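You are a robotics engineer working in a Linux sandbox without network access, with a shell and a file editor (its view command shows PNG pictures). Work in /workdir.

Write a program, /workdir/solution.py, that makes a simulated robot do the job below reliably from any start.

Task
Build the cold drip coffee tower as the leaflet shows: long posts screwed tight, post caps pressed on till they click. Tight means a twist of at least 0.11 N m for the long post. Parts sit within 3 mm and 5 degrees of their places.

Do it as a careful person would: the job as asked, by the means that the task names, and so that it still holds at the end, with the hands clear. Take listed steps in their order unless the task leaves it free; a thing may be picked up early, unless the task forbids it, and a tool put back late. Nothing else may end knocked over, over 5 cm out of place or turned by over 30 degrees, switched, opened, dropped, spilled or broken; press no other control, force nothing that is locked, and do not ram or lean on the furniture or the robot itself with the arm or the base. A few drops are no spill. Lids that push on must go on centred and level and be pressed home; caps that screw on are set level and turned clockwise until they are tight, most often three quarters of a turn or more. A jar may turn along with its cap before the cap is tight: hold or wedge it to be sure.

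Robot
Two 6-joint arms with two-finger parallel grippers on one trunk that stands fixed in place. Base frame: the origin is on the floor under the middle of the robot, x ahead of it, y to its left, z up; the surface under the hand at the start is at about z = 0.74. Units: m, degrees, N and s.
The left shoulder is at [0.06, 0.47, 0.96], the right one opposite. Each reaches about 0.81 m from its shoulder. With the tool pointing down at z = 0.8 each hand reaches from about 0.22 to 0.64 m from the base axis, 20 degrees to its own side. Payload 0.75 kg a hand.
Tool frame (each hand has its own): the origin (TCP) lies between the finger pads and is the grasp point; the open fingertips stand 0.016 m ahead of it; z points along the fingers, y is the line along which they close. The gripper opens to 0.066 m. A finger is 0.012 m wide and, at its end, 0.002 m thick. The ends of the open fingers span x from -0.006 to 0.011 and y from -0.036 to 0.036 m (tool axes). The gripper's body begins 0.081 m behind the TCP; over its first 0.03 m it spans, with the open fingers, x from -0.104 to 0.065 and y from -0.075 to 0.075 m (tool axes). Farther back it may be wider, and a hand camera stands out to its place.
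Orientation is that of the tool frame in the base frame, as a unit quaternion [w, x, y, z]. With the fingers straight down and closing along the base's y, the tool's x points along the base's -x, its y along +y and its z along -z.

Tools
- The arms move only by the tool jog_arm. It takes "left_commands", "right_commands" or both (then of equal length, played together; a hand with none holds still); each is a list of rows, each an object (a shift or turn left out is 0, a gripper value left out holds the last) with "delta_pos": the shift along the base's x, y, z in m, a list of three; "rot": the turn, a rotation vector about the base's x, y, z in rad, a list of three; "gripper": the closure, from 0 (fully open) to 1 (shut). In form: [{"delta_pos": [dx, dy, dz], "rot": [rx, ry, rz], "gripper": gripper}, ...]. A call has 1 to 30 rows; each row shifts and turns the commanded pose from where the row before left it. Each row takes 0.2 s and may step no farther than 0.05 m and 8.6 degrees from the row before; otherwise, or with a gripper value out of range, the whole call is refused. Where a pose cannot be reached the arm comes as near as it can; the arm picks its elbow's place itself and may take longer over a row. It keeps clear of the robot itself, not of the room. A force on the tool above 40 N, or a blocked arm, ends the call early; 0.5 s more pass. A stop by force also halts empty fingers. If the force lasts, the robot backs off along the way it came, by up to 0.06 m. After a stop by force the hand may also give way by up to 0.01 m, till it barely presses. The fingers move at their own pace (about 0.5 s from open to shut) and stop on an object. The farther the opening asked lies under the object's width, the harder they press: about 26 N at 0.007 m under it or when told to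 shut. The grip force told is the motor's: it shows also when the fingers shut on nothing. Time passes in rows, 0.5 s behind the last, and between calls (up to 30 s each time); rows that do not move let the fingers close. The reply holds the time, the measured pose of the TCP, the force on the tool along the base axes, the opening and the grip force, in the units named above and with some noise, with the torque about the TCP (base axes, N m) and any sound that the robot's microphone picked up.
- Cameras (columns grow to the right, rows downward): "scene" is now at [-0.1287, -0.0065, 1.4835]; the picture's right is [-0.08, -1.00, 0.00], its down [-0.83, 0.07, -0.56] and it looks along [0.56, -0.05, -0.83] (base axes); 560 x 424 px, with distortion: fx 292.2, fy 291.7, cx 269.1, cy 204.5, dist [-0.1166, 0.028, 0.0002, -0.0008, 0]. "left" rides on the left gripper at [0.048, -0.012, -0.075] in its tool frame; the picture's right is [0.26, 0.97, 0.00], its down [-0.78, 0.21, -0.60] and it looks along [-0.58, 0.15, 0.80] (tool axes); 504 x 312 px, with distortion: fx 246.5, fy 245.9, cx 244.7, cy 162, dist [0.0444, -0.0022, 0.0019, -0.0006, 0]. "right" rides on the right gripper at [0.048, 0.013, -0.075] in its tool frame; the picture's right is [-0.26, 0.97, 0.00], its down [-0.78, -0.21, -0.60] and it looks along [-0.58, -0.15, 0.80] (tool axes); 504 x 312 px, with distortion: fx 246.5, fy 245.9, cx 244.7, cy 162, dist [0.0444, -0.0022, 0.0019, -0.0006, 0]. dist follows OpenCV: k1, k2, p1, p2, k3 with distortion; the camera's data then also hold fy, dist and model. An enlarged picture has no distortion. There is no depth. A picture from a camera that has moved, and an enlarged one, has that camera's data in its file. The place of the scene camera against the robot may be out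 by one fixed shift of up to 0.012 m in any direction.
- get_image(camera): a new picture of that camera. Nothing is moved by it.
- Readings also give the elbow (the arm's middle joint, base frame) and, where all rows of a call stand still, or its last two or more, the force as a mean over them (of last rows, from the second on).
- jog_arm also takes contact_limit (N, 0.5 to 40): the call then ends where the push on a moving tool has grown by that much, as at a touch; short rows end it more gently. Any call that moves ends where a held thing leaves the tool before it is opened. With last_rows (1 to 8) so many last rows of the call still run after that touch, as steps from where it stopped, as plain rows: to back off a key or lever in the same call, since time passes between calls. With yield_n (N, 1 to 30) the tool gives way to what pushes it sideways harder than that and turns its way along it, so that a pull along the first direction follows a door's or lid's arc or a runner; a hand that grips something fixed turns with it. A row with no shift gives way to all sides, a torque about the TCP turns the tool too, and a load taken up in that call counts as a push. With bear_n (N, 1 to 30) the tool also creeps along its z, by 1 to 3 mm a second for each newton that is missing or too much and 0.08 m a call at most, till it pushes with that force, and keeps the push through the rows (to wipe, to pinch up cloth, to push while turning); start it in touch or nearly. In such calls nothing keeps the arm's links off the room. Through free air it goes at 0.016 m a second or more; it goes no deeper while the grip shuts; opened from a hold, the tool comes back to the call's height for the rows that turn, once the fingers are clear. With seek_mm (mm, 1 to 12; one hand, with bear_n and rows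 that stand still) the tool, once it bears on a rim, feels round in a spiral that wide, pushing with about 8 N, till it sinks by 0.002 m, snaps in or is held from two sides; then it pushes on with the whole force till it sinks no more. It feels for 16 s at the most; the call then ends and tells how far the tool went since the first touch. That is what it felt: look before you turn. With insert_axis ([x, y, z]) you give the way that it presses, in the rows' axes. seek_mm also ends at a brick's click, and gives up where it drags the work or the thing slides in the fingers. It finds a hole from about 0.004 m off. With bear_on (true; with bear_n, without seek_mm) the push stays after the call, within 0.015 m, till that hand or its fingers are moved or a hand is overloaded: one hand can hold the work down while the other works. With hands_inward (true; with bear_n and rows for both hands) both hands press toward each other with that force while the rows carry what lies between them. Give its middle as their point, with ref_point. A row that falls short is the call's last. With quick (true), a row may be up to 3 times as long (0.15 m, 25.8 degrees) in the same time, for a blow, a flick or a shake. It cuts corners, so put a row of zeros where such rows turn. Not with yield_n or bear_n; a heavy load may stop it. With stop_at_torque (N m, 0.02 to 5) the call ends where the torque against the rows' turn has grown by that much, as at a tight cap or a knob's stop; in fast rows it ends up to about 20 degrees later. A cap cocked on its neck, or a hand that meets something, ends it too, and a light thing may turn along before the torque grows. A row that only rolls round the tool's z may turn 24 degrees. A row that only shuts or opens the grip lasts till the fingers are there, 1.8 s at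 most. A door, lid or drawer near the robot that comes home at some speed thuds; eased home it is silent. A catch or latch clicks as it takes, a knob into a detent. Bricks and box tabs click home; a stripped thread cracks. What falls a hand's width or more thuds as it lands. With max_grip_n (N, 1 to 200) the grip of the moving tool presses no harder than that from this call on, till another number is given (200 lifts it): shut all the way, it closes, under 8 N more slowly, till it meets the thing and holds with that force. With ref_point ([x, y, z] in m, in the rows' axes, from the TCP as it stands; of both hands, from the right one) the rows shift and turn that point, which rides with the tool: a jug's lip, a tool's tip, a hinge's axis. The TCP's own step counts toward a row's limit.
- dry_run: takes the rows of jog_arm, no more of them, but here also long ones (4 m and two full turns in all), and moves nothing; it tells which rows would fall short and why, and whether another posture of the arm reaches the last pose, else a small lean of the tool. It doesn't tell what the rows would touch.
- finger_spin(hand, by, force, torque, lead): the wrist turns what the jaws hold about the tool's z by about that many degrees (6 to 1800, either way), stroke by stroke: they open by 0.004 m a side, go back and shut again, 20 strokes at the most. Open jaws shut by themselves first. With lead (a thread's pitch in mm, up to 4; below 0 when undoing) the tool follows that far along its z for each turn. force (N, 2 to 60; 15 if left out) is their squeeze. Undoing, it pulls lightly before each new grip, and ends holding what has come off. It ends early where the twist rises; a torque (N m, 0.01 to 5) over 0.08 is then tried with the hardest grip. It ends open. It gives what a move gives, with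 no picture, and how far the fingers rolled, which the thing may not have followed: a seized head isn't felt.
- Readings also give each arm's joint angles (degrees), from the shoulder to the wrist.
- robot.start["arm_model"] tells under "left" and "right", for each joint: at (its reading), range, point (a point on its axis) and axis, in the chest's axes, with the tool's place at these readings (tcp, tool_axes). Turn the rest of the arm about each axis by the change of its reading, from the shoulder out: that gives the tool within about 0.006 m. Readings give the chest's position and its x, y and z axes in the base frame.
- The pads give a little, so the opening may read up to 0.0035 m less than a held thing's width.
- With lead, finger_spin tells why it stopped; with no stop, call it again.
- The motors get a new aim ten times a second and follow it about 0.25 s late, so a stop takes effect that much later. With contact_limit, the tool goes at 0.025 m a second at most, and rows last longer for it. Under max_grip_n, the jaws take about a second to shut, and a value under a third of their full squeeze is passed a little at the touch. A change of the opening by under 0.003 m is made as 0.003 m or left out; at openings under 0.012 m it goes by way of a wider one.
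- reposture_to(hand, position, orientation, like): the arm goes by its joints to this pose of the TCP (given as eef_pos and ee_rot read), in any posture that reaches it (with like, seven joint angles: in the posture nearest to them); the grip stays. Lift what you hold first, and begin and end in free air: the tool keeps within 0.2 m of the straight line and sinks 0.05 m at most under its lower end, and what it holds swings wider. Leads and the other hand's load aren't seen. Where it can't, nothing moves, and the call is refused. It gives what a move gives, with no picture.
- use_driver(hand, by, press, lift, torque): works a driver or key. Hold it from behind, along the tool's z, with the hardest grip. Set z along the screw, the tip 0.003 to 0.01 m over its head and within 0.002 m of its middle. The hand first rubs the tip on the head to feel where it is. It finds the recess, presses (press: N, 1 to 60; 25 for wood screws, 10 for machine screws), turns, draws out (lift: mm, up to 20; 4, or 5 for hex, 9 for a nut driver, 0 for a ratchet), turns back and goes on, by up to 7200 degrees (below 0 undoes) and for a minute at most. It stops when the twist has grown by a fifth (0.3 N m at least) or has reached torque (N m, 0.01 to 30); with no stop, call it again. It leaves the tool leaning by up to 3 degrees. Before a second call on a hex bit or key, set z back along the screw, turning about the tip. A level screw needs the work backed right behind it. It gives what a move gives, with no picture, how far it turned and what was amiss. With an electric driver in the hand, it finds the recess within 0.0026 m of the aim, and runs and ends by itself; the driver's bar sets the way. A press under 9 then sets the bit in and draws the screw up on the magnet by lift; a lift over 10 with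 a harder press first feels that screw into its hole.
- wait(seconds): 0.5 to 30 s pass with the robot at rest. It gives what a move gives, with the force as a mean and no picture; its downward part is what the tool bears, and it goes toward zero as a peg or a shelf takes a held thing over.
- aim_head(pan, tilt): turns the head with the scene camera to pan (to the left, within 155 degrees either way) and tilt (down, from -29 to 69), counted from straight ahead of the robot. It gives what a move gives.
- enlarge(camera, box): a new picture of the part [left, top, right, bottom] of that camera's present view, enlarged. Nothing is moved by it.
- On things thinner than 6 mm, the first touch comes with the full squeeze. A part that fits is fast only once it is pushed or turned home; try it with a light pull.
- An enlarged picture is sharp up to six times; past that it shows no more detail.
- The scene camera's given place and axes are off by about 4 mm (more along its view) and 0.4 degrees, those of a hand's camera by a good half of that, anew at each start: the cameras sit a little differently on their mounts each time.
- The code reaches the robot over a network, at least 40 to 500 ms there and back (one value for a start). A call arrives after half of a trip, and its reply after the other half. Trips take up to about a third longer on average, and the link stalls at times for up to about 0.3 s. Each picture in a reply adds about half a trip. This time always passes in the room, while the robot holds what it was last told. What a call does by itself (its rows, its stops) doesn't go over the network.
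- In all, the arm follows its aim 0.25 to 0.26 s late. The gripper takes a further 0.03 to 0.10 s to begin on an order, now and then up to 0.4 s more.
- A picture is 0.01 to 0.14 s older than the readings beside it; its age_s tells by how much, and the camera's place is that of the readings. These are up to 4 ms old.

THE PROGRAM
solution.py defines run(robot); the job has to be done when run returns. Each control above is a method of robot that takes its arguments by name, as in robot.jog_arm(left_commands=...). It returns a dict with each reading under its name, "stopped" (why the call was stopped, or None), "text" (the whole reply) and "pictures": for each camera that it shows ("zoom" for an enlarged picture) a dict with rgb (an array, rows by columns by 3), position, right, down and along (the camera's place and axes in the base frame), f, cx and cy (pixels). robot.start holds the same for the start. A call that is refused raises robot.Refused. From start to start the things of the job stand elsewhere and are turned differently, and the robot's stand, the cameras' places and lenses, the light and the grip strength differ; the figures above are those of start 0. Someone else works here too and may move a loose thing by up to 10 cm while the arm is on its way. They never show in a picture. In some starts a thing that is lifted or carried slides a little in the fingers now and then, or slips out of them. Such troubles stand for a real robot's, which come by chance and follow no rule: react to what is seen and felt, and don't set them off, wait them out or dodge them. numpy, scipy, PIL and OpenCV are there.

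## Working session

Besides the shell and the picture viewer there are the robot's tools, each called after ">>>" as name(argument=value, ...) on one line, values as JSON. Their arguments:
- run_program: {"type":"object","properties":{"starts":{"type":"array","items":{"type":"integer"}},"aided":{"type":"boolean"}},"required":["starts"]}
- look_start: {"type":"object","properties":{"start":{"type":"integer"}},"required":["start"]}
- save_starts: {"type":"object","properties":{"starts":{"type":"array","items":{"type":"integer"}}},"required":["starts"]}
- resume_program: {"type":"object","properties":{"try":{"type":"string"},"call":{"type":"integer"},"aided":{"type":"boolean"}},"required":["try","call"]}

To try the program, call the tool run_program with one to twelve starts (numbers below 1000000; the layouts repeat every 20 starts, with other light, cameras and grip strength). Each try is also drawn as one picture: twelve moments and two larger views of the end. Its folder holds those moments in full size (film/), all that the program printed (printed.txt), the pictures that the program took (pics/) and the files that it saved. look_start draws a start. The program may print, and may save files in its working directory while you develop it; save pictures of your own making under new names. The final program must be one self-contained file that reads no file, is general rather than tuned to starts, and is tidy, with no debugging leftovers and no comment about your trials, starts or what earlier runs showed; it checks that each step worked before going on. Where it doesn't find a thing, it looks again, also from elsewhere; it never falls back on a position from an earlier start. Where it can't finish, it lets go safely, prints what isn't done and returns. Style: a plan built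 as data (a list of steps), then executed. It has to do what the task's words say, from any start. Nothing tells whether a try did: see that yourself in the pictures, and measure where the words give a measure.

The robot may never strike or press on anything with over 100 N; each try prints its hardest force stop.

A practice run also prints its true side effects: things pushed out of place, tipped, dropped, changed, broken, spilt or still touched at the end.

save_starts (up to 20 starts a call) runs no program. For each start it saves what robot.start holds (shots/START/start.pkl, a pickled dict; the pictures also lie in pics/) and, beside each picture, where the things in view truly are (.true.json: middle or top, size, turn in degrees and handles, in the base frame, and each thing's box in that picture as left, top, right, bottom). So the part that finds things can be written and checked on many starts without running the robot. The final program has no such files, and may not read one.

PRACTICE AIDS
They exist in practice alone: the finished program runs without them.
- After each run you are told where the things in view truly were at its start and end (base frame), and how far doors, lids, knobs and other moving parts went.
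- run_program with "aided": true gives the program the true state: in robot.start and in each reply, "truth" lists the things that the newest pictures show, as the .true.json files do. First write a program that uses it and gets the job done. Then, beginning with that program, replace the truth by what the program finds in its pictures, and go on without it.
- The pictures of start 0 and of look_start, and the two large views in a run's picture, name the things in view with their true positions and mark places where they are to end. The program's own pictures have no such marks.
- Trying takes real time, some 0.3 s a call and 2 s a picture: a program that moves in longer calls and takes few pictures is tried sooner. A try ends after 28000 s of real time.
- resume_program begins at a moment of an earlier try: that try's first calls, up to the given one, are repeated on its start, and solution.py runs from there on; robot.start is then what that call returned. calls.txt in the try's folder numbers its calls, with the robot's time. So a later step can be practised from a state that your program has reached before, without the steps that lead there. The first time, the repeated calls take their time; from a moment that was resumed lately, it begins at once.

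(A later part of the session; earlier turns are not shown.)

```bash
cd /workdir; ls; ls src dev runs; wc -l src/*.py dev/*.py; cat runs/010_start0/log.txt | head -200
```

```text
__pycache__
dev
pics
runs
shots
solution.py
src
start0
dev:
cal.pkl
cal.py
cal2.py
cal3.py
common.py
devtools.py
dims.py
dog.py
e1.py
e2.py
e3.py
e4.py
fr.py
fr2.py
kin.py
lagfit.py
lagfit2.py
mk.sh
ov.py
replay0.py
sheet.py
vis0.py
x1.py
x2.py

runs:
001_start0
003_start0
004_start0
004_start1
004_start3
004_start6
005_start0
006_start0
006_start3
006_start6
007_start3
007_start6
008_start6
009_start0
009_start2
010_start0
010_start2

src:
a_geometry.py
b_parts.py
c_world.py
d_vision.py
f_planning.py
g_motion.py
h_skills.py
   211 src/a_geometry.py
   161 src/b_parts.py
   136 src/c_world.py
   242 src/d_vision.py
   208 src/f_planning.py
   159 src/g_motion.py
   152 src/h_skills.py
    34 dev/cal.py
    36 dev/cal2.py
    15 dev/cal3.py
    18 dev/common.py
    70 dev/devtools.py
    34 dev/dims.py
    12 dev/dog.py
    23 dev/e1.py
    44 dev/e2.py
    20 dev/e3.py
    17 dev/e4.py
    23 dev/fr.py
    12 dev/fr2.py
    63 dev/kin.py
    19 dev/lagfit.py
    28 dev/lagfit2.py
     9 dev/ov.py
    36 dev/replay0.py
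     8 dev/sheet.py
   107 dev/vis0.py
    57 dev/x1.py
    35 dev/x2.py
  1989 total
[1 3]   move left 10 q [  0 -20 101   0  99   0] dq [-0.    0.06 -0.09  0.    0.26  0.11] dp [-0.5  0.   0.2] w +-+0++ F [9 0 5] 
[2 8]   move right 16 q [  0 -20 100   0 100   0] dq [-0.11  0.2  -0.66  0.12  0.68  0.02] dp [-0.1 -0.1  2.5] w --+0+- F [8 2 5] 
[3 8] seeded 18
[4 8] look scene 1621 *base:0.92/260/1.2 waterc:0.95/57/0.8 cap:0.93/80/1.3 cap:0.83/35/0.9
[5 8] look scene 1683 base:0.91/77/0.6 shelf:1.00/45/1.1 *longpo:0.94/98/1.2 longpo:0.95/98/1.1 filter:0.86/124/0.6
[6 8] look scene 1612 *shelf:1.00/236/0.9 longpo:1.00/17/1.0 filter:0.90/145/0.4 stemfi:0.87/80/1.0
[7 8] look scene 1500 *shelf:1.00/224/0.3 shortp:1.00/14/0.4 lid:0.78/143/0.8
[8 8] look scene 1692 base:0.91/89/0.8 *shortp:0.96/80/1.1 shortp:0.91/97/1.0 waterc:0.92/163/1.7
[9 8] look scene 1705 base:0.96/24/0.9 shelf:1.00/14/0.6 *carafe:0.92/141/1.5 filter:0.87/142/0.7 stemfi:0.87/170/3.4 cap:0.95/82/1.9
[10 18]   move left 18 q [-54  36  63   0  71  -1] dq [ 0.01 -0.37  1.42  0.12 -1.   -0.21] dp [-1.   2.2 -4. ] w -+-+-- F [-10  16  -2] 
[11 18] look left 326 *base:0.95/184/0.9 cap:0.94/81/2.4
[12 21]   move left 5 q [-53  17 103   0  32   0] dq [ 0.22  0.04 -0.05 -0.76  0.48  1.23] dp [-0.3  1.3 -0.8] w +-++-- F [  8 -12  -3] 
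[13 21] look left 362 *base:0.88/221/1.1 !waterc:0.24/21/1.6 cap:0.87/71/2.1
[14 26]   move left 12 q [-51  31  72  -2  64  72] dq [ 0.12  0.36 -0.89 -1.07  0.83  0.11] dp [-1.1 -2.2  1.3] w ++--++ F [-6  7  0] 
[15 26] look left 323 *base:0.98/149/1.9 cap:0.89/81/2.1
[16 31]   move left 15 q [-51  20  97  -2  35 164] dq [ 0.39  0.17 -0.03 -1.13  0.2   1.51] dp [ 0.7  1.2 -1.6] w +-++-+ F [  9 -11  -2] 
[17 31] look left 313 *base:0.95/187/1.4 waterc:0.92/86/3.1 cap:0.99/81/3.0
[19 40]   move left 33 q [-54  33  68   0  67 -71] dq [ 0.19  0.8  -1.7  -0.08  1.95  0.32] dp [1.5 0.6 0.8] w -+-++- F [-5  8  0] 
[20 40] look left 314 *base:0.95/188/1.1 filter:1.00/17/0.8
[21 44]   move left 12 q [-54  15  91  -1  86   0] dq [ 0.18  0.35 -1.05 -0.97  1.23  0.  ] dp [-1.2 -2.1  3.1] w --+-++ F [  8 -12   0] 
[22 44] look left 474 *carafe:0.99/98/2.0 filter:0.85/146/0.7 cap:0.90/81/1.4
[22 44] left [-0.52 -0.38  0.28  0.08 -1.9  -0.3  -0.64 -0.14  0.1   1.6 ] cam [ 0.2  -0.03 -0.07  1.11  1.96  3.56] +- [0.09 0.18 0.24 0.39 0.65 0.92]
[22 44] right [0. 0. 0. 0. 0. 0. 0. 0. 0. 0.] cam [0. 0. 0. 0. 0. 0.] +- [0.3 0.3 0.3 2.  2.  2. ]
[22 44] scene [-0.34 -0.24 -0.01 -2.91 -3.24  8.39] table [ 0.02  0.13  0.   -0.    0.    0.48]
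[22 44] 0.0028846337384932485 left False
[23 48]   move left 8 q [-31  30  79   0  73  30] dq [-0.16 -0.06  0.43  0.3  -0.47 -0.43] dp [-0.6  0.  -1.6] w ++-+-+ F [-12   7   0] 
[25 50] look left 485 longpo:0.88/26/2.2 *longpo:0.94/96/0.2
[26 52]   move left 1 q [-30  30  79  -1  72  31] dq [ 0.15 -0.05  0.12 -0.38 -0.16  0.55] dp [ 0.  -0.  -0.1] w +++--+ F [0 0 4] 
[27 54]   move left 7 q [-30  36  83  -1  63  31] dq [ 0.26 -0.25  0.12 -0.16  0.14  0.54] dp [0.3 1.7 1.5] w -+++-- F [ 2 -1  4] 
[28 54] look left 285 longpo:0.95/20/0.8 *longpo:0.92/95/0.1
[29 57]   move left 3 q [-31  36  84   0  62  30] dq [-0.16 -0.05  0.39  0.45 -0.37 -0.42] dp [-0.8  0.6 -1.4] w -+++-- F [ 4 -2  4] 
[30 58]   move left 1 q [-31  36  84  -1  62  30] dq [-0.15 -0.13  0.23 -0.2  -0.14 -0.41] dp [-1.5 -1.3  0. ] w ++--++ F [-12   7   2] 
[31 60]   move left 1 q [-31  36  83   0  63  30] dq [-0.12  0.14 -0.35  0.2   0.41 -0.  ] dp [ 0.1 -0.5  0.4] w ++-+++ F [-11   6   2] 
[33 62] look left 269 *longpo:0.93/77/1.8
[34 64]   move left 5 q [-31  36  82   0  65  30] dq [ 0.02  0.34 -0.07  0.01  0.19  0.01] dp [-0.8  0.7 -2.5] w +--+++ F [ 1 -1 -8] 
[35 66]   move left 3 q [-30  33  81   0  67  31] dq [ 0.08 -0.04 -0.06 -0.11 -0.14  0.11] dp [ 0.9 -0.1  0.5] w +--+++ F [ 0  0 -8] 
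[36 66] look left 309 *longpo:0.93/81/0.9
[37 66] look scene 1676 shelf:1.00/76/0.7 longpo:0.97/98/0.8 filter:0.92/47/0.5 *longpo:0.96/25/0.8
[37 66] long post true [0.474, 0.222, 0.843] tilt 1 yaw -91.0 est-true [ 4.4 -1.  -1.5] tilt 1.0
[38 72]   move left 14 q [-49  46  54   1  83 -32] dq [-0.31  0.48 -0.95  0.75  0.62 -0.11] dp [ 0.6 -1.2  0.3] w -+++-- F [ 2 -3  4] 
[39 72] look left 250 *base:0.91/97/0.5 longpo:0.89/61/2.8 *longpo:0.92/78/0.3
[40 72] look scene 1287 *base:0.95/256/0.8 longpo:0.94/81/1.2 shortp:0.88/80/1.6 waterc:0.86/163/0.7 carafe:0.90/30/0.1 cap:0.89/81/1.1 !cap:0.70/25/0.5 *longpo:1.00/23/0.2
[41 76]   move left 3 q [-48  46  56   0  81 -32] dq [ 0.04 -0.03  0.25 -0.   -0.14 -0.19] dp [-0.1  0.7 -1. ] w +++--+ F [ 3 -3  4] 
[42 76] look left 250 *base:0.84/88/0.3 longpo:0.93/43/2.4 *longpo:0.90/80/0.4
[43 76] look scene 1315 *base:0.97/239/0.9 longpo:0.93/69/1.1 shortp:0.93/80/1.3 waterc:0.88/153/0.6 carafe:0.87/31/0.3 cap:0.92/81/1.1 cap:0.77/35/1.0 *longpo:0.96/24/0.2
[44 79]   move left 2 q [-48  46  57   0  80 -32] dq [ 0.1  -0.18  0.14 -0.22 -0.31 -0.05] dp [ 0.6 -0.4  0.9] w ++---+ F [-13  15   0] 
[45 81]   move left 3 q [-48  46  57   0  80 -32] dq [ 0.1  -0.08  0.05  0.22 -0.1   0.21] dp [1.4 0.9 0.5] w -+++-+ F [0 0 3] 
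[46 82]   move left 1 q [-48  46  57   0  80 -32] dq [ 0.06  0.05  0.22  0.08 -0.07  0.08] dp [ 0.   1.2 -1.6] w -++--- F [0 1 3] 
[47 84]   move left 1 q [-48  47  56   0  81 -32] dq [ 0.06  0.38 -0.85 -0.14  0.93  0.12] dp [0.  0.  0.7] w -+--+- F [-13  16  -1] 
[48 85]   move left 1 q [-48  47  57   0  80 -32] dq [-0.08  0.25 -0.12  0.14 -0.01 -0.29] dp [-0.1 -0.3 -1.8] w --++-- F [ 16 -18  -3] 
[48 85] aligned [ 0.15  0.11  0.19  0.   -0.09 10.21]
[49 87]   move left 4 q [-48  46  58   0  78 -32] dq [-0.06 -0.53  0.59 -0.06 -0.42 -0.22] dp [-0.8 -0.3  2. ] w +++--+ F [ 3 -4  3] 
[49 87] stage 2 [-0.07 -0.35  0.18  0.04 -0.85  4.54]
[50 89]   move left 4 q [-48  47  58   0  77 -32] dq [ 0.05 -0.53  0.3  -0.01 -0.53 -0.02] dp [ 1.3 -0.8  3.5] w ++-+-+ F [-8  8  1] 
[50 89] stage -3 [-0.04 -0.76  0.07  2.47  0.29  0.59]
[51 89] look left 250 *base:0.96/55/1.4 longpo:0.78/36/0.6 MOVED *longpo:0.92/81/1.3
[52 89] look scene 1377 *base:0.97/217/0.5 longpo:1.00/43/2.5 shortp:0.91/80/1.7 waterc:0.89/122/1.1 carafe:0.89/27/0.5 cap:0.93/80/0.7 cap:0.87/35/1.0 *longpo:1.00/23/0.2
[52 89] off [ 0.32  0.05  1.48  1.08 -0.49] long post true [0.42, 0.062, 0.832] tilt 0 yaw -48.0 est-true [ 3.7 -1.3 -1.4] tilt 0.3
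[56 98] look left 273 *base:1.00/41/0.8 *longpo:0.89/95/0.5
[56 98] before grip [  0.71  -1.15   0.     1.37   1.07 -16.75] off [ 0.2   0.18  1.2   0.89 -0.75] long post true [0.42, 0.062, 0.832] tilt 0 yaw -48.0 est-true [ 3.6 -1.3 -1.9] tilt 0.3 base true [0.418, -0.008, 0.765] tilt 0 yaw -91.0 est-true [ 3.5 -1.1 -0.6] tilt 0.2
[57 101]   move left 2 q [ -48   48   57    1   78 -160] dq [-0.51  0.59 -1.89  0.85  2.08 -0.78] dp [-1.  -1.8  3.9] w +++--+ F [ 3 -2  5] 
[58 102]   move left 1 q [ -48   48   59    0   76 -160] dq [-0.16  0.39 -0.3   0.1   0.39 -0.19] dp [-1.4 -0.2 -2.2] w +-+--+ F [ 15 -17  -3] 
[67 121] torques [-0.04, -0.01, 0.0, 0.05, 0.1, 0.09, 0.09, 0.07, -0.02] F [6.0, -6.5, -6.5] hand [ 1.26  3.96 -2.11]
[69 124] look scene 1377 MOVED *base:0.96/213/1.2 *longpo:0.96/28/0.4 shortp:0.90/80/1.0 waterc:0.91/122/0.4 carafe:0.89/27/0.1 cap:0.92/78/1.3 cap:0.85/35/0.6
[69 124] off [ 0.08  0.14  0.98  0.8  -1.1 ] long post true [0.422, 0.067, 0.831] tilt 0 yaw -10.0 est-true [ 4.6 -1.7 -1.3] tilt 0.3 base true [0.419, -0.003, 0.765] tilt 0 yaw -92.0 est-true [ 4.  -1.7 -0.7] tilt 0.2
[72 134] look left 250 *base:1.00/40/0.8 *longpo:0.97/77/0.3
[72 134] before grip [-0.27 -0.19  0.    0.67  3.25  0.64] off [ 0.04  0.09  1.04  0.84 -1.29] long post true [0.422, 0.067, 0.831] tilt 0 yaw -10.0 est-true [ 4.7 -1.8 -1.5] tilt 0.3 base true [0.419, -0.003, 0.765] tilt 0 yaw -92.0 est-true [ 4.1 -1.8 -0.8] tilt 0.2
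[73 137]   move left 1 q [ -47   47   60    0   75 -158] dq [ 0.1  -0.07  0.15 -0.09 -0.14  0.54] dp [ 0.4  0.5 -0.1] w +-++-+ F [ 17 -17  -4] 
[82 155] torques [0.04, 0.03, 0.07, 0.05, 0.1, 0.07, 0.07, 0.08, 0.0] F [8.6, -7.2, -4.9] hand [ 4.02  4.75 -0.12]
[84 158] look scene 1377 MOVED *base:0.96/214/1.6 longpo:1.00/14/0.5 *longpo:1.00/30/0.6 shortp:0.92/63/0.7 waterc:0.91/114/0.5 carafe:0.92/26/0.2 cap:0.97/75/1.0 cap:0.87/25/0.5
[84 158] off [-0.08  0.08  0.9   0.63 -1.59] long post true [0.428, 0.072, 0.83] tilt 0 yaw 31.0 est-true [ 3.8 -1.4 -0.9] tilt 0.2 base true [0.422, 0.002, 0.765] tilt 0 yaw -95.0 est-true [ 3.9 -1.3 -0.8] tilt 0.1
[87 169] look left 250 *base:1.00/41/0.7 *longpo:0.93/86/0.7
[87 169] before grip [ 0.2   0.18  0.    1.06  4.11 -0.39] off [-0.09  0.03  0.98  0.75 -1.89] long post true [0.428, 0.072, 0.83] tilt 0 yaw 31.0 est-true [ 4.1 -1.4 -1.2] tilt 0.3 base true [0.422, 0.002, 0.765] tilt 0 yaw -95.0 est-true [ 4.  -1.3 -0.9] tilt 0.2
[88 171]   move left 1 q [ -47   47   60    0   75 -159] dq [ 0.01 -0.38  0.39 -0.08 -0.29 -0.07] dp [-0.2 -0.1  1.7] w ++--++ F [-13  15   0] 
[89 172]   move left 1 q [ -47   47   60    0   75 -159] dq [ 0.01 -0.33  0.29  0.15 -0.2  -0.04] dp [0.4 0.4 1.7] w ++-+++ F [-8  8  3] 
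[98 192] torques [0.03, -0.04, -0.01, 0.04, 0.12, 0.09, 0.11, 0.04, 0.11] F [-3.6, 2.6, 2.3] hand [-0.75 -0.76 -0.41]
[100 194] look scene 1392 *base:0.97/214/0.6 longpo:1.00/15/1.8 MOVED *longpo:1.00/31/0.4 shortp:0.96/25/2.0 waterc:0.91/93/0.7 carafe:0.88/24/0.9 cap:0.96/75/1.3
[100 194] off [-0.28  0.21  0.25 -0.17 -2.26] long post true [0.428, 0.072, 0.829] tilt 0 yaw 73.0 est-true [ 3.5 -1.3 -0.6] tilt 0.5 base true [0.423, 0.002, 0.765] tilt 0 yaw -95.0 est-true [ 3.3 -1.2 -0.9] tilt 0.2
[103 205] look left 250 *base:1.00/42/0.6 *longpo:0.99/75/0.8 filter:0.93/150/2.9
[103 205] before grip [-0.05 -0.61  0.   -1.31 -1.25  2.01] off [-0.05  0.19  1.03  0.93 -3.75] long post true [0.428, 0.072, 0.829] tilt 0 yaw 73.0 est-true [ 4.8 -1.2 -2. ] tilt 0.3 base true [0.423, 0.002, 0.765] tilt 0 yaw -95.0 est-true [ 3.2 -1.1 -0.7] tilt 0.2
[104 207]   move left 1 q [ -46   48   59    0   75 -159] dq [ 0.1   0.44 -0.55 -0.15  0.5  -0.02] dp [ 0.3  0.3 -1.5] w --+--0 F [  8 -10  -3] 
[112 224] CALL jog_arm {} left joints allow a turn about the tool's z of: [50.0, -290.0] | stopped in row 6 (left hand): the held thing left the tool; the commanded pose is now the measured one
[113 227] torques [-0.01, 0.04, 0.02, 0.22, 0.25, -0.04, 0.04, 0.04, 0.05] F [1.9, -2.1, -1.6] hand [14.7   9.37  2.76]
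[115 228] look scene 1392 !*base:0.22/217/2.5 longpo:1.00/20/0.4 MOVED *longpo:0.73/45/3.5 shortp:0.96/25/1.0 waterc:0.91/93/0.9 carafe:0.88/24/0.2 !cap:0.03/74/0.1
[115 228] off [ -1.38  -1.1  -17.78   5.89  -4.05] long post true [0.42, 0.092, 0.829] tilt 0 yaw -29.0 est-true [ 4.6 -1.7 -2.3] tilt 1.8 base true [0.441, 0.025, 0.765] tilt 0 yaw -73.0 est-true [-14.8 -24.1  -0.7] tilt 0.2
[118 239] look left 250 !*base:0.33/85/3.5 MOVED *longpo:0.70/80/4.1
[118 239] before grip [ 1.11  0.29  0.   11.11  7.23 -5.63] off [-0.68  1.1  -8.03 25.84 -4.94] long post true [0.444, 0.095, 0.829] tilt 0 yaw -77.0 est-true [ 3.  -1.4 -3.2] tilt 1.5 base true [0.409, 0.035, 0.765] tilt 0 yaw -121.0 est-true [ 17.2 -34.1  -0.7] tilt 0.2
[119 242]   move left 2 q [ -44   47   61    0   76 -158] dq [-0.15  0.51 -0.51  0.27  0.57 -0.15] dp [-0.7 -0.  -2.2] w +-+--+ F [ 10 -10  -4] 
[120 243]   move left 1 q [ -43   47   62   -1   75 -157] dq [ 0.07 -0.01  0.34 -0.32 -0.33  0.5 ] dp [-0.6  0.1 -1.5] w +-+--+ F [ 17 -17  -3] 
[129 262] torques [-0.07, 0.12, 0.25, 0.28, 0.21, 0.14, 0.24, 0.23, 0.22] F [15.6, -15.0, -2.4] hand [0.58 0.58 2.43]
[131 264] look scene 1344 !*base:0.25/251/2.9 longpo:1.00/18/0.2 *longpo:1.00/20/0.7 shortp:0.90/31/0.9 waterc:0.89/96/0.7 carafe:0.90/29/0.2 !cap:0.22/74/0.5
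[131 264] off [-0.59  0.72 -8.01 28.76 -4.4 ] long post true [0.444, 0.097, 0.829] tilt 0 yaw -77.0 est-true [ 4.9 -1.4 -2.7] tilt 1.1 base true [0.409, 0.037, 0.765] tilt 0 yaw -121.0 est-true [ 17.2 -36.1  -0.7] tilt 0.2
[134 275] look left 250 !*base:0.37/61/3.8 *longpo:0.81/84/0.6 filter:0.98/104/1.2
[134 275] before grip [-0.62  0.7   0.    1.41  0.7  -3.1 ] off [-0.48  0.75 -8.23 28.5  -3.85] long post true [0.444, 0.097, 0.829] tilt 0 yaw -77.0 est-true [ 4.5 -1.5 -2.1] tilt 1.1 base true [0.409, 0.037, 0.765] tilt 0 yaw -121.0 est-true [ 17.2 -36.1  -0.7] tilt 0.2
[135 278]   move left 1 q [ -43   46   62    0   75 -160] dq [ 0.13 -0.25  0.06  0.01  0.17  0.03] dp [0.6 1.1 2.1] w -+0++- F [ 5 -3  3] 
[136 279]   move left 1 q [ -43   46   62    0   75 -160] dq [ 0.02 -0.05  0.26  0.08  0.01 -0.09] dp [-0.6  1.2 -0.8] w -+0+-- F [-8  9  2] 
[145 298] torques [0.03, 0.11, 0.24, 0.31, 0.21, 0.19, 0.23, 0.29, 0.21] F [11.5, -12.7, 1.2] hand [ 0.36 -1.55 -5.01]
[147 300] look scene 1344 !*base:0.26/250/2.8 longpo:0.94/18/0.2 *longpo:1.00/23/0.3 shortp:0.90/31/1.6 waterc:0.90/97/0.8 carafe:0.90/29/0.4 !cap:0.21/74/0.5
[147 300] off [-0.52  0.64 -8.27 28.73 -4.08] long post true [0.444, 0.097, 0.829] tilt 0 yaw -77.0 est-true [ 4.6 -1.2 -2.3] tilt 1.0 base true [0.409, 0.037, 0.765] tilt 0 yaw -121.0 est-true [ 17.2 -36.1  -0.7] tilt 0.2
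[150 311] look left 250 !*base:0.35/57/3.3 *longpo:0.98/62/0.7 filter:0.93/86/1.6
[150 311] before grip [-0.48 -1.41  0.   -1.34  0.75 12.97] off [-0.38  0.46 -8.05 28.97 -4.04] long post true [0.444, 0.097, 0.829] tilt 0 yaw -77.0 est-true [ 4.7 -1.2 -2.1] tilt 0.8 base true [0.409, 0.037, 0.765] tilt 0 yaw -121.0 est-true [ 17.2 -36.1  -0.6] tilt 0.2
[151 314]   move left 2 q [ -44   46   63    0   73 -160] dq [-0.06 -0.13  0.35 -0.06 -0.51 -0.03] dp [-0.4 -0.8 -0.6] w 0-+0-0 F [ 15 -16  -3] 
[152 315]   move left 1 q [ -44   46   62    0   74 -159] dq [-0.1  -0.05 -0.44 -0.01  0.57  0.01] dp [-0.4 -1.   2.7] w ++-++0 F [-14  12   1] 
[161 334] torques [0.04, 0.14, 0.22, 0.23, 0.23, 0.23, 0.25, 0.22, 0.2] F [12.2, -12.1, 3.2] hand [ 1.89 -1.57 -1.12]
[163 336] look scene 1344 !*base:0.24/250/2.8 longpo:0.94/18/0.2 *longpo:1.00/18/0.3 shortp:0.93/30/1.4 waterc:0.89/96/1.4 carafe:0.90/29/1.4 !cap:0.28/74/0.6
[163 336] off [-0.4   0.4  -7.75 29.11 -3.79] long post true [0.446, 0.097, 0.829] tilt 0 yaw -78.0 est-true [ 3.  -1.2 -1.9] tilt 0.7 base true [0.41, 0.037, 0.765] tilt 0 yaw -121.0 est-true [ 16.2 -36.1  -0.6] tilt 0.2
[164 340]   move left 9 q [-44  43  52   1  87 158] dq [ 0.04  0.99 -1.05  0.28  0.24 -0.05] dp [ 2.7 -0.8 -3.9] w 0--0+0 F [ 1 -1 -7] 
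[164 340] end real 534 cpu 9
```

```bash
cd /workdir; cat src/a_geometry.py src/b_parts.py
```

```text
"""Builds the cold drip coffee tower.

The job is the list PLAN near the end of this file. Parts are found by fitting their outlines to camera
pictures. Every fit goes into one Kalman filter, which learns the errors of the arms and cameras along with
the places of the parts. Lengths are in metres and angles in radians; twists are (turn, shift).
"""
from dataclasses import dataclass, field

import cv2
import numpy as np
from scipy.spatial import ConvexHull
from scipy.spatial.transform import Rotation

MM = 1e-3
DEG = np.pi / 180
SIDES = ("left", "right")
UP = np.array([0.0, 0.0, 1.0])
TABLE_TOP = 0.740
MAT_TOP = 0.748


class Setback(Exception):
    """Something did not go as intended; the step may be tried again."""


# ---------------------------------------------------------------- rigid geometry

def norm(v):
    return np.linalg.norm(v, axis=-1)


def pose(place=(0, 0, 0), turn=(0, 0, 0)):
    """The 4 x 4 pose with this position and rotation vector."""
    m = np.eye(4)
    m[:3, :3] = cv2.Rodrigues(np.array(turn, float))[0]
    m[:3, 3] = place
    return m


def about(axis, angle):
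    """A turn about the x (0), y (1) or z (2) axis."""
    m = np.eye(4)
    i, j = (axis + 1) % 3, (axis + 2) % 3
    m[i, i] = m[j, j] = np.cos(angle)
    m[j, i] = np.sin(angle)
    m[i, j] = -m[j, i]
    return m


def inverse(m):
    out = np.eye(4)
    out[:3, :3] = m[:3, :3].T
    out[:3, 3] = -m[:3, :3].T @ m[:3, 3]
    return out


def apply(m, points):
    return points @ m[:3, :3].T + m[:3, 3]


def shifted(m, shift):
    out = m.copy()
    out[..., :3, 3] += shift
    return out


def rotation_vector(r):
    axis = np.array([r[2, 1] - r[1, 2], r[0, 2] - r[2, 0], r[1, 0] - r[0, 1]]) / 2
    sine, cosine = norm(axis), (np.trace(r[:3, :3]) - 1) / 2
    if sine < 1e-6:
        return axis if cosine > 0 else cv2.Rodrigues(r[:3, :3].copy())[0].ravel()
    return axis / sine * np.arctan2(sine, cosine)


def from_twist(twist):
    return pose(twist[3:], twist[:3])


def to_twist(m):
    return np.r_[rotation_vector(m), m[:3, 3]]


def adjoint(m):
    """Carries twists from the frame m into the frame in which m is given."""
    r, (x, y, z) = m[:3, :3], m[:3, 3]
    out = np.zeros((6, 6))
    out[:3, :3] = out[3:, 3:] = r
    out[3:, :3] = np.array([[0, -z, y], [z, 0, -x], [-y, x, 0]]) @ r
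    return out


def between(a, b, share):
    turn = rotation_vector(b[:3, :3] @ a[:3, :3].T)
    out = pose(turn=turn * share) @ a
    out[:3, 3] = a[:3, 3] + share * (b[:3, 3] - a[:3, 3])
    return out


def tilt(m):
    return np.arccos(np.clip(m[2, 2], -1, 1))


def spread(turn, shift):
    """The covariance of a twist from its deviations in degrees and millimetres."""
    return np.diag(np.r_[np.broadcast_to(turn, 3) * DEG, np.broadcast_to(shift, 3) * MM] ** 2)


# ---------------------------------------------------------------- the arms

SHOULDER = {"left": np.array([0.06, 0.47, 0.96]), "right": np.array([0.06, -0.47, 0.96])}
UPPER_ARM, FOREARM, HAND = np.hypot(0.3, 0.05955), 0.3, 0.1997
ELBOW_OFFSET = np.arctan2(0.05955, 0.3)
JOINT_LOW = np.array([-120, -80, 20, -120, 12, -170]) * DEG
JOINT_HIGH = np.array([120, 66, 160, 120, 122, 170]) * DEG
FULL_OPENING = 0.066


def forward(side, q):
    """The tool's pose, and the twist that each joint gives it (base frame, one column a joint)."""
    waist = about(2, q[0])
    elbow = SHOULDER[side] + (waist @ about(1, q[1] + ELBOW_OFFSET))[:3, 2] * UPPER_ARM
    forearm = waist @ about(1, q[1] + q[2])
    wrist = elbow + forearm[:3, 2] * FOREARM
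    rolled = forearm @ about(2, q[3])
    tool = rolled @ about(1, q[4]) @ about(2, q[5])
    tool[:3, 3] = wrist + tool[:3, 2] * HAND
    axes = np.array([UP, waist[:3, 1], waist[:3, 1], forearm[:3, 2], rolled[:3, 1], tool[:3, 2]])
    pivots = np.array([SHOULDER[side], SHOULDER[side], elbow, wrist, wrist, wrist])
    return tool, np.vstack([axes.T, np.cross(pivots, axes).T])


def joints_for(side, tools):
    """Joint angles for one tool pose or a stack of them. Out of reach, the elbow comes out straight."""
    r = tools[..., :3, :3]
    d = tools[..., :3, 3] - r[..., 2] * HAND - SHOULDER[side]
    bend = np.arccos(np.clip((norm(d) ** 2 - UPPER_ARM ** 2 - FOREARM ** 2) / (2 * UPPER_ARM * FOREARM), -1, 1))
    waist = np.arctan2(d[..., 1], d[..., 0])
    lift = (np.arctan2(norm(d[..., :2]), d[..., 2])
            - np.arctan2(FOREARM * np.sin(bend), UPPER_ARM + FOREARM * np.cos(bend)))
    cw, sw, cf, sf = np.cos(waist), np.sin(waist), np.cos(lift + bend), np.sin(lift + bend)
    forearm = np.stack([np.stack([cw * cf, sw * cf, -sf], -1), np.stack([-sw, cw, 0 * cw], -1),
                        np.stack([cw * sf, sw * sf, cf], -1)], -2)
    w = forearm @ r
    return np.stack([waist, lift - ELBOW_OFFSET, bend + ELBOW_OFFSET, np.arctan2(w[..., 1, 2], w[..., 0, 2]),
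                     np.arccos(np.clip(w[..., 2, 2], -1, 1)), np.arctan2(w[..., 2, 1], -w[..., 2, 0])], -1)


def within_limits(q):
    return np.all((q >= JOINT_LOW) & (q <= JOINT_HIGH), axis=-1)


def tool_at(place, heading=0.0, lean=0.0):
    """The tool pointing down and leaned so that its fingers point along the heading."""
    return pose(place) @ about(2, heading) @ about(1, np.pi - lean)


def links(side, q):
    """Shoulder, elbow and wrist."""
    tool = forward(side, q)[0]
    elbow = SHOULDER[side] + (about(2, q[0]) @ about(1, q[1] + ELBOW_OFFSET))[:3, 2] * UPPER_ARM
    return np.array([SHOULDER[side], elbow, tool[:3, 3] - tool[:3, 2] * HAND])


class Block:
    """A convex piece of the robot between two sections (z, x from, x to, y from, y to), in millimetres."""

    def __init__(self, *sections, spacing=21):
        ends = MM * np.array([[[x0, y0, z], [x1, y0, z], [x1, y1, z], [x0, y1, z]] for z, x0, x1, y0, y1 in sections])
        corners = ends.reshape(-1, 3)
        self.faces = ConvexHull(corners).equations
        self.middle = corners.mean(axis=0)
        self.size = norm(corners - self.middle).max()
        counts = [int(np.ceil(norm(edge).max() / MM / spacing)) + 1
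                  for edge in (ends[:, 1] - ends[:, 0], ends[:, 3] - ends[:, 0], ends[1] - ends[0])]
        u, v, w = [grid.reshape(-1, 1) for grid in np.meshgrid(*[np.linspace(0, 1, n) for n in counts])]
        first, last = [(1 - v) * ((1 - u) * e[0] + u * e[1]) + v * ((1 - u) * e[3] + u * e[2]) for e in ends]
        self.skin = ((1 - w) * first + w * last)[(u * (1 - u) * v * (1 - v) * w * (1 - w) == 0).ravel()]

    def hides(self, points, eye, grown):
        """Which points this block, grown by so many millimetres, hides from the eye."""
        beyond = points @ self.faces[:, :3].T + self.faces[:, 3] - grown * MM
        rate = (eye - points) @ self.faces[:, :3].T + 1e-12
        enters = np.where(rate < 0, -beyond / rate, 0).max(axis=1)
        leaves = np.where(rate > 0, -beyond / rate, 1).min(axis=1)
        return np.maximum(enters, 0) < np.minimum(leaves, 1)


FINGER_BLOCKS = [Block((16, -6, 6, 0, 3), (-42, -18, 19, 1, 23), spacing=11),
                 Block((-42, -22, 22, 1, 26), (-81, -22, 22, 0, 28), spacing=15)]
BODY_BLOCKS = [Block((-78, -24, 24, -75, 75), (-120, -24, 24, -75, 75)),
               Block((-72, 38, 66, -26, 26), (-100, 38, 66, -26, 26)),
               Block((-88, -106, -50, -26, 26), (-150, -106, -25, -26, 26)),
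               Block((-120, -30, 30, -32, 32), (-225, -30, 30, -32, 32))]
LINK_BLOCK = Block((-40, -45, 45, -45, 45), (340, -45, 45, -45, 45))


def finger_blocks(gap):
    """The blocks of both fingers, each with its pose in the tool frame."""
    return [(block, about(2, angle) @ pose([0, gap / 2, 0])) for block in FINGER_BLOCKS for angle in (0, np.pi)]


def hand_points(gap):
    return np.vstack([apply(where, block.skin) for block, where in finger_blocks(gap)]
                     + [block.skin for block in BODY_BLOCKS])


def frame_along(start, end):
    """A pose at start whose z points to end."""
    z = (end - start) / norm(end - start)
    return pose(start) @ about(2, np.arctan2(z[1], z[0])) @ about(1, np.arccos(np.clip(z[2], -1, 1)))


# ---------------------------------------------------------------- the parts

def outside(a, b):
    """The distance to a corner region from the signed distances to its two sides."""
    return np.where((a > 0) & (b > 0), np.hypot(a, b), np.maximum(a, b))


@dataclass
class Shape:
    """A kind of part, in millimetres, with its origin in the middle of its foot and z up.

    rings are circular edges (x, radius, z), walls are cylinders that show a silhouette (x, radius, z from,
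    z to), tubes are the solid matter (x, inner radius, outer radius, z from, z to), a slab is a board (half
    length, half width, corner radius, thickness) and holes are cut into it (x, radius, z from).
    grip is (height, width) of where the fingers take it.
    """
    height: float
    rings: list = field(default_factory=list)
    walls: list = field(default_factory=list)
    tubes: list = field(default_factory=list)
    slab: tuple = None
    holes: list = field(default_factory=list)
    grip: tuple = None

    def __post_init__(self):
        self.radius = MM * (np.hypot(*self.slab[:2]) if self.slab else max(tube[2] for tube in self.tubes))
        self.middle = UP * self.height * MM / 2
        self.size = np.hypot(self.radius, self.middle[2])
        points, tangents = [], []
        for x, r, z in self.rings:
            count = 48 if r > 12 else 24 if r > 5.9 else 12
            a = (np.arange(count) + 0.5) * 2 * np.pi / count
            points.append(np.c_[x + r * np.cos(a), r * np.sin(a), 0 * a + z])
            tangents.append(np.c_[-np.sin(a), np.cos(a), 0 * a])
        if self.slab:
            length, width, corner, thickness = self.slab
            along, across, a = np.linspace(0.03, 1, 16), np.linspace(0.07, 1, 7), np.array([0.4, 0.785, 1.17])
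            quarter = np.r_[np.c_[along * (length - corner - 3), 0 * along + width, 0 * along + 1, 0 * along],
                            np.c_[0 * across + length, across * (width - corner - 3), 0 * across, 0 * across + 1],
                            np.c_[length - corner * (1 - np.cos(a)), width - corner * (1 - np.sin(a)),
                                  -np.sin(a), np.cos(a)]]
            rim = np.vstack([quarter * [sx, sy, sx, sy] for sx in (1, -1) for sy in (1, -1)])
            for z in (0, thickness):
                points.append(np.c_[rim[:, :2], np.full(len(rim), z)])
                tangents.append(np.c_[rim[:, 2:], np.zeros(len(rim))])
        self.edge_points, self.edge_tangents = np.vstack(points) * MM, np.vstack(tangents)

    def outline(self, eye):
        """Points on the edges and on the silhouettes seen from the eye, with their tangents."""
        points, tangents = [self.edge_points], [self.edge_tangents]
        for x, r, z0, z1 in self.walls:
            towards = eye[:2] / MM - [x, 0]
            heights = z0 + (z1 - z0) * (np.arange(10) + 0.5) / 10
            for sign in (1, -1):
                a = np.arctan2(towards[1], towards[0]) + sign * np.arccos(min(r / (norm(towards) + 1e-9), 1))
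                points.append(np.c_[np.full(10, x + r * np.cos(a)), np.full(10, r * np.sin(a)), heights] * MM)
                tangents.append(np.tile(UP, (10, 1)))
        return np.vstack(points), np.vstack(tangents)

    def hides(self, points, eye, grown=-0.25):
        """Which points this shape, grown by so many millimetres, hides from the eye."""
        p = points / MM
        d = eye / MM - p
        rise = np.where(abs(d[:, 2]) < 1e-6, 1e-6, d[:, 2])

        def stretch(z0, z1):
            a, b = (z0 - grown - p[:, 2]) / rise, (z1 + grown - p[:, 2]) / rise
            return np.maximum(np.minimum(a, b), 0), np.minimum(np.maximum(a, b), 1)

        def off_axis(x, t):
            return np.hypot(p[:, 0] + t * d[:, 0] - x, p[:, 1] + t * d[:, 1])

        hidden = np.zeros(len(p), bool)
        for x, inner, outer, z0, z1 in self.tubes:
            t0, t1 = stretch(z0, z1)
            nearest = -((p[:, 0] - x) * d[:, 0] + p[:, 1] * d[:, 1]) / (d[:, 0] ** 2 + d[:, 1] ** 2 + 1e-9)
            hidden |= ((t1 > t0) & (off_axis(x, np.minimum(np.maximum(nearest, t0), t1)) < outer + grown)
                       & (np.maximum(off_axis(x, t0), off_axis(x, t1)) > inner - grown))
        if self.slab:
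            length, width, corner, thickness = self.slab
            t0, t1 = stretch(0, thickness)
            s = p + (t0 + (t1 - t0) * np.linspace(0, 1, 7)[:, None])[..., None] * d
            inside = norm(np.maximum(abs(s[..., :2]) - [length - corner, width - corner], 0)) < corner + grown
            for x, r, z in self.holes:
                inside &= (np.hypot(s[..., 0] - x, s[..., 1]) > r - grown) | (s[..., 2] < z)
            hidden |= inside.any(axis=0) & (t1 > t0)
        return hidden

    def distance(self, points):
        """How far the points lie outside the shape."""
        x, y, z = np.moveaxis(points / MM, -1, 0)
        gaps = []
        for x0, inner, outer, z0, z1 in self.tubes:
            r = np.hypot(x - x0, y)
            gaps.append((np.maximum(r - outer, inner - r) if inner else r - outer, np.maximum(z - z1, z0 - z)))
        if self.slab:
            length, width, _, thickness = self.slab
            gaps.append((outside(abs(x) - length, abs(y) - width), np.maximum(z - thickness, -z)))
        return MM * np.min([outside(*gap) for gap in gaps], axis=0)

    def skin(self):
        """Points spread over the outside."""
        if self.slab:
            return self.edge_points[::2]
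        a = np.arange(12) * np.pi / 6
        return MM * np.vstack([np.c_[x + r * np.cos(a), r * np.sin(a), 0 * a + z] for x, _, r, z0, z1 in self.tubes
                               for z in np.linspace(z0, z1, 2 + int((z1 - z0) / 15))])


def post(shoulder, height, grip):
    return Shape(height, rings=[(0, 10, 0), (0, 10, shoulder), (0, 5, height - 1.5), (0, 3.5, height)],
                 walls=[(0, 10, 0, shoulder), (0, 5, shoulder, height - 1.5)],
                 tubes=[(0, 0, 10, 0, shoulder), (0, 0, 5, shoulder, height - 1.5)], grip=(grip, 20))


def cup(height, inner_rings):
    return Shape(height, rings=[(0, 19.75, 0), (0, 26, 20), (0, 26, height), (0, 23, height)] + inner_rings,
                 walls=[(0, 19.75, 0, 20), (0, 26, 20, height)],
                 tubes=[(0, 23, 26, 20, height), (0, 0, 19.75, 0, 20), (0, 0, 26, 20, 22)], grip=(height - 14, 52))


POST_X = 70
SHAPES = {
    "mat": Shape(8, slab=(370, 138, 15, 8)),
    "leaflet": Shape(3, slab=(210, 140, 1, 3)),
    "peg": Shape(11, rings=[(0, 4, 11)], tubes=[(0, 0, 4, 0, 11)]),
    "base": Shape(34, rings=[(0, 29, 20)] + [(x, 4, z) for x in (POST_X, -POST_X) for z in (20, 33)],
                  walls=[(x, 4, 20, 33) for x in (POST_X, -POST_X)],
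                  tubes=[(x, 0, 4, 20, 34) for x in (POST_X, -POST_X)], slab=(105, 58, 6, 20), holes=[(0, 29, 15)]),
    "long post": post(90, 117, 66),
    "short post": post(70, 92, 52),
    "carafe": Shape(66, rings=[(0, 28, 0), (0, 28, 66), (0, 25, 66)], walls=[(0, 28, 0, 66)],
                    tubes=[(0, 25, 28, 0, 66), (0, 0, 28, 0, 4)], grip=(52, 56)),
    "shelf": Shape(12, rings=[(x, r, z) for x, r in ((0, 20.75), (POST_X, 5.5), (-POST_X, 5.5)) for z in (0, 12)],
                   slab=(88, 28, 6, 12), holes=[(0, 20.75, -9), (POST_X, 5.5, -9), (-POST_X, 5.5, -9)], grip=(14, 56)),
    "filter cup": cup(56, [(0, 17, 23)]),
    "water cup": cup(72, []),
    "stem filter": Shape(62, rings=[(0, 16, 0), (0, 16, 4), (0, 7, 46), (0, 7, 61), (0, 6, 62)],
                         walls=[(0, 3, 4, 46), (0, 7, 46, 61)],
                         tubes=[(0, 0, 16, 0, 4), (0, 0, 3, 0, 46), (0, 0, 7, 46, 61)], grip=(58, 14)),
    "cap": Shape(19, rings=[(0, 10, 0), (0, 10, 15), (0, 6, 19)], walls=[(0, 10, 0, 15)],
                 tubes=[(0, 0, 10, 0, 15), (0, 0, 6, 0, 19)], grip=(15, 20)),
    "lid": Shape(28, rings=[(0, 27, 9), (0, 27, 10.5), (0, 8.7, 26.5), (0, 7.2, 28)], walls=[(0, 8.7, 14, 26.5)],
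                 tubes=[(0, 0, 27, 9, 10.5), (0, 0, 22, 0, 9), (0, 0, 8.7, 0, 26.5)], grip=(28, 17.4)),
}


@dataclass(eq=False)
class Part:
    """A thing in the room. Its pose is kept relative to what carries it: a part, a hand or (None) the room."""
    kind: str
    local: np.ndarray
    carrier: object
    slot: slice
    fitted: bool = False

    @property
    def shape(self):
        return SHAPES[self.kind]
```

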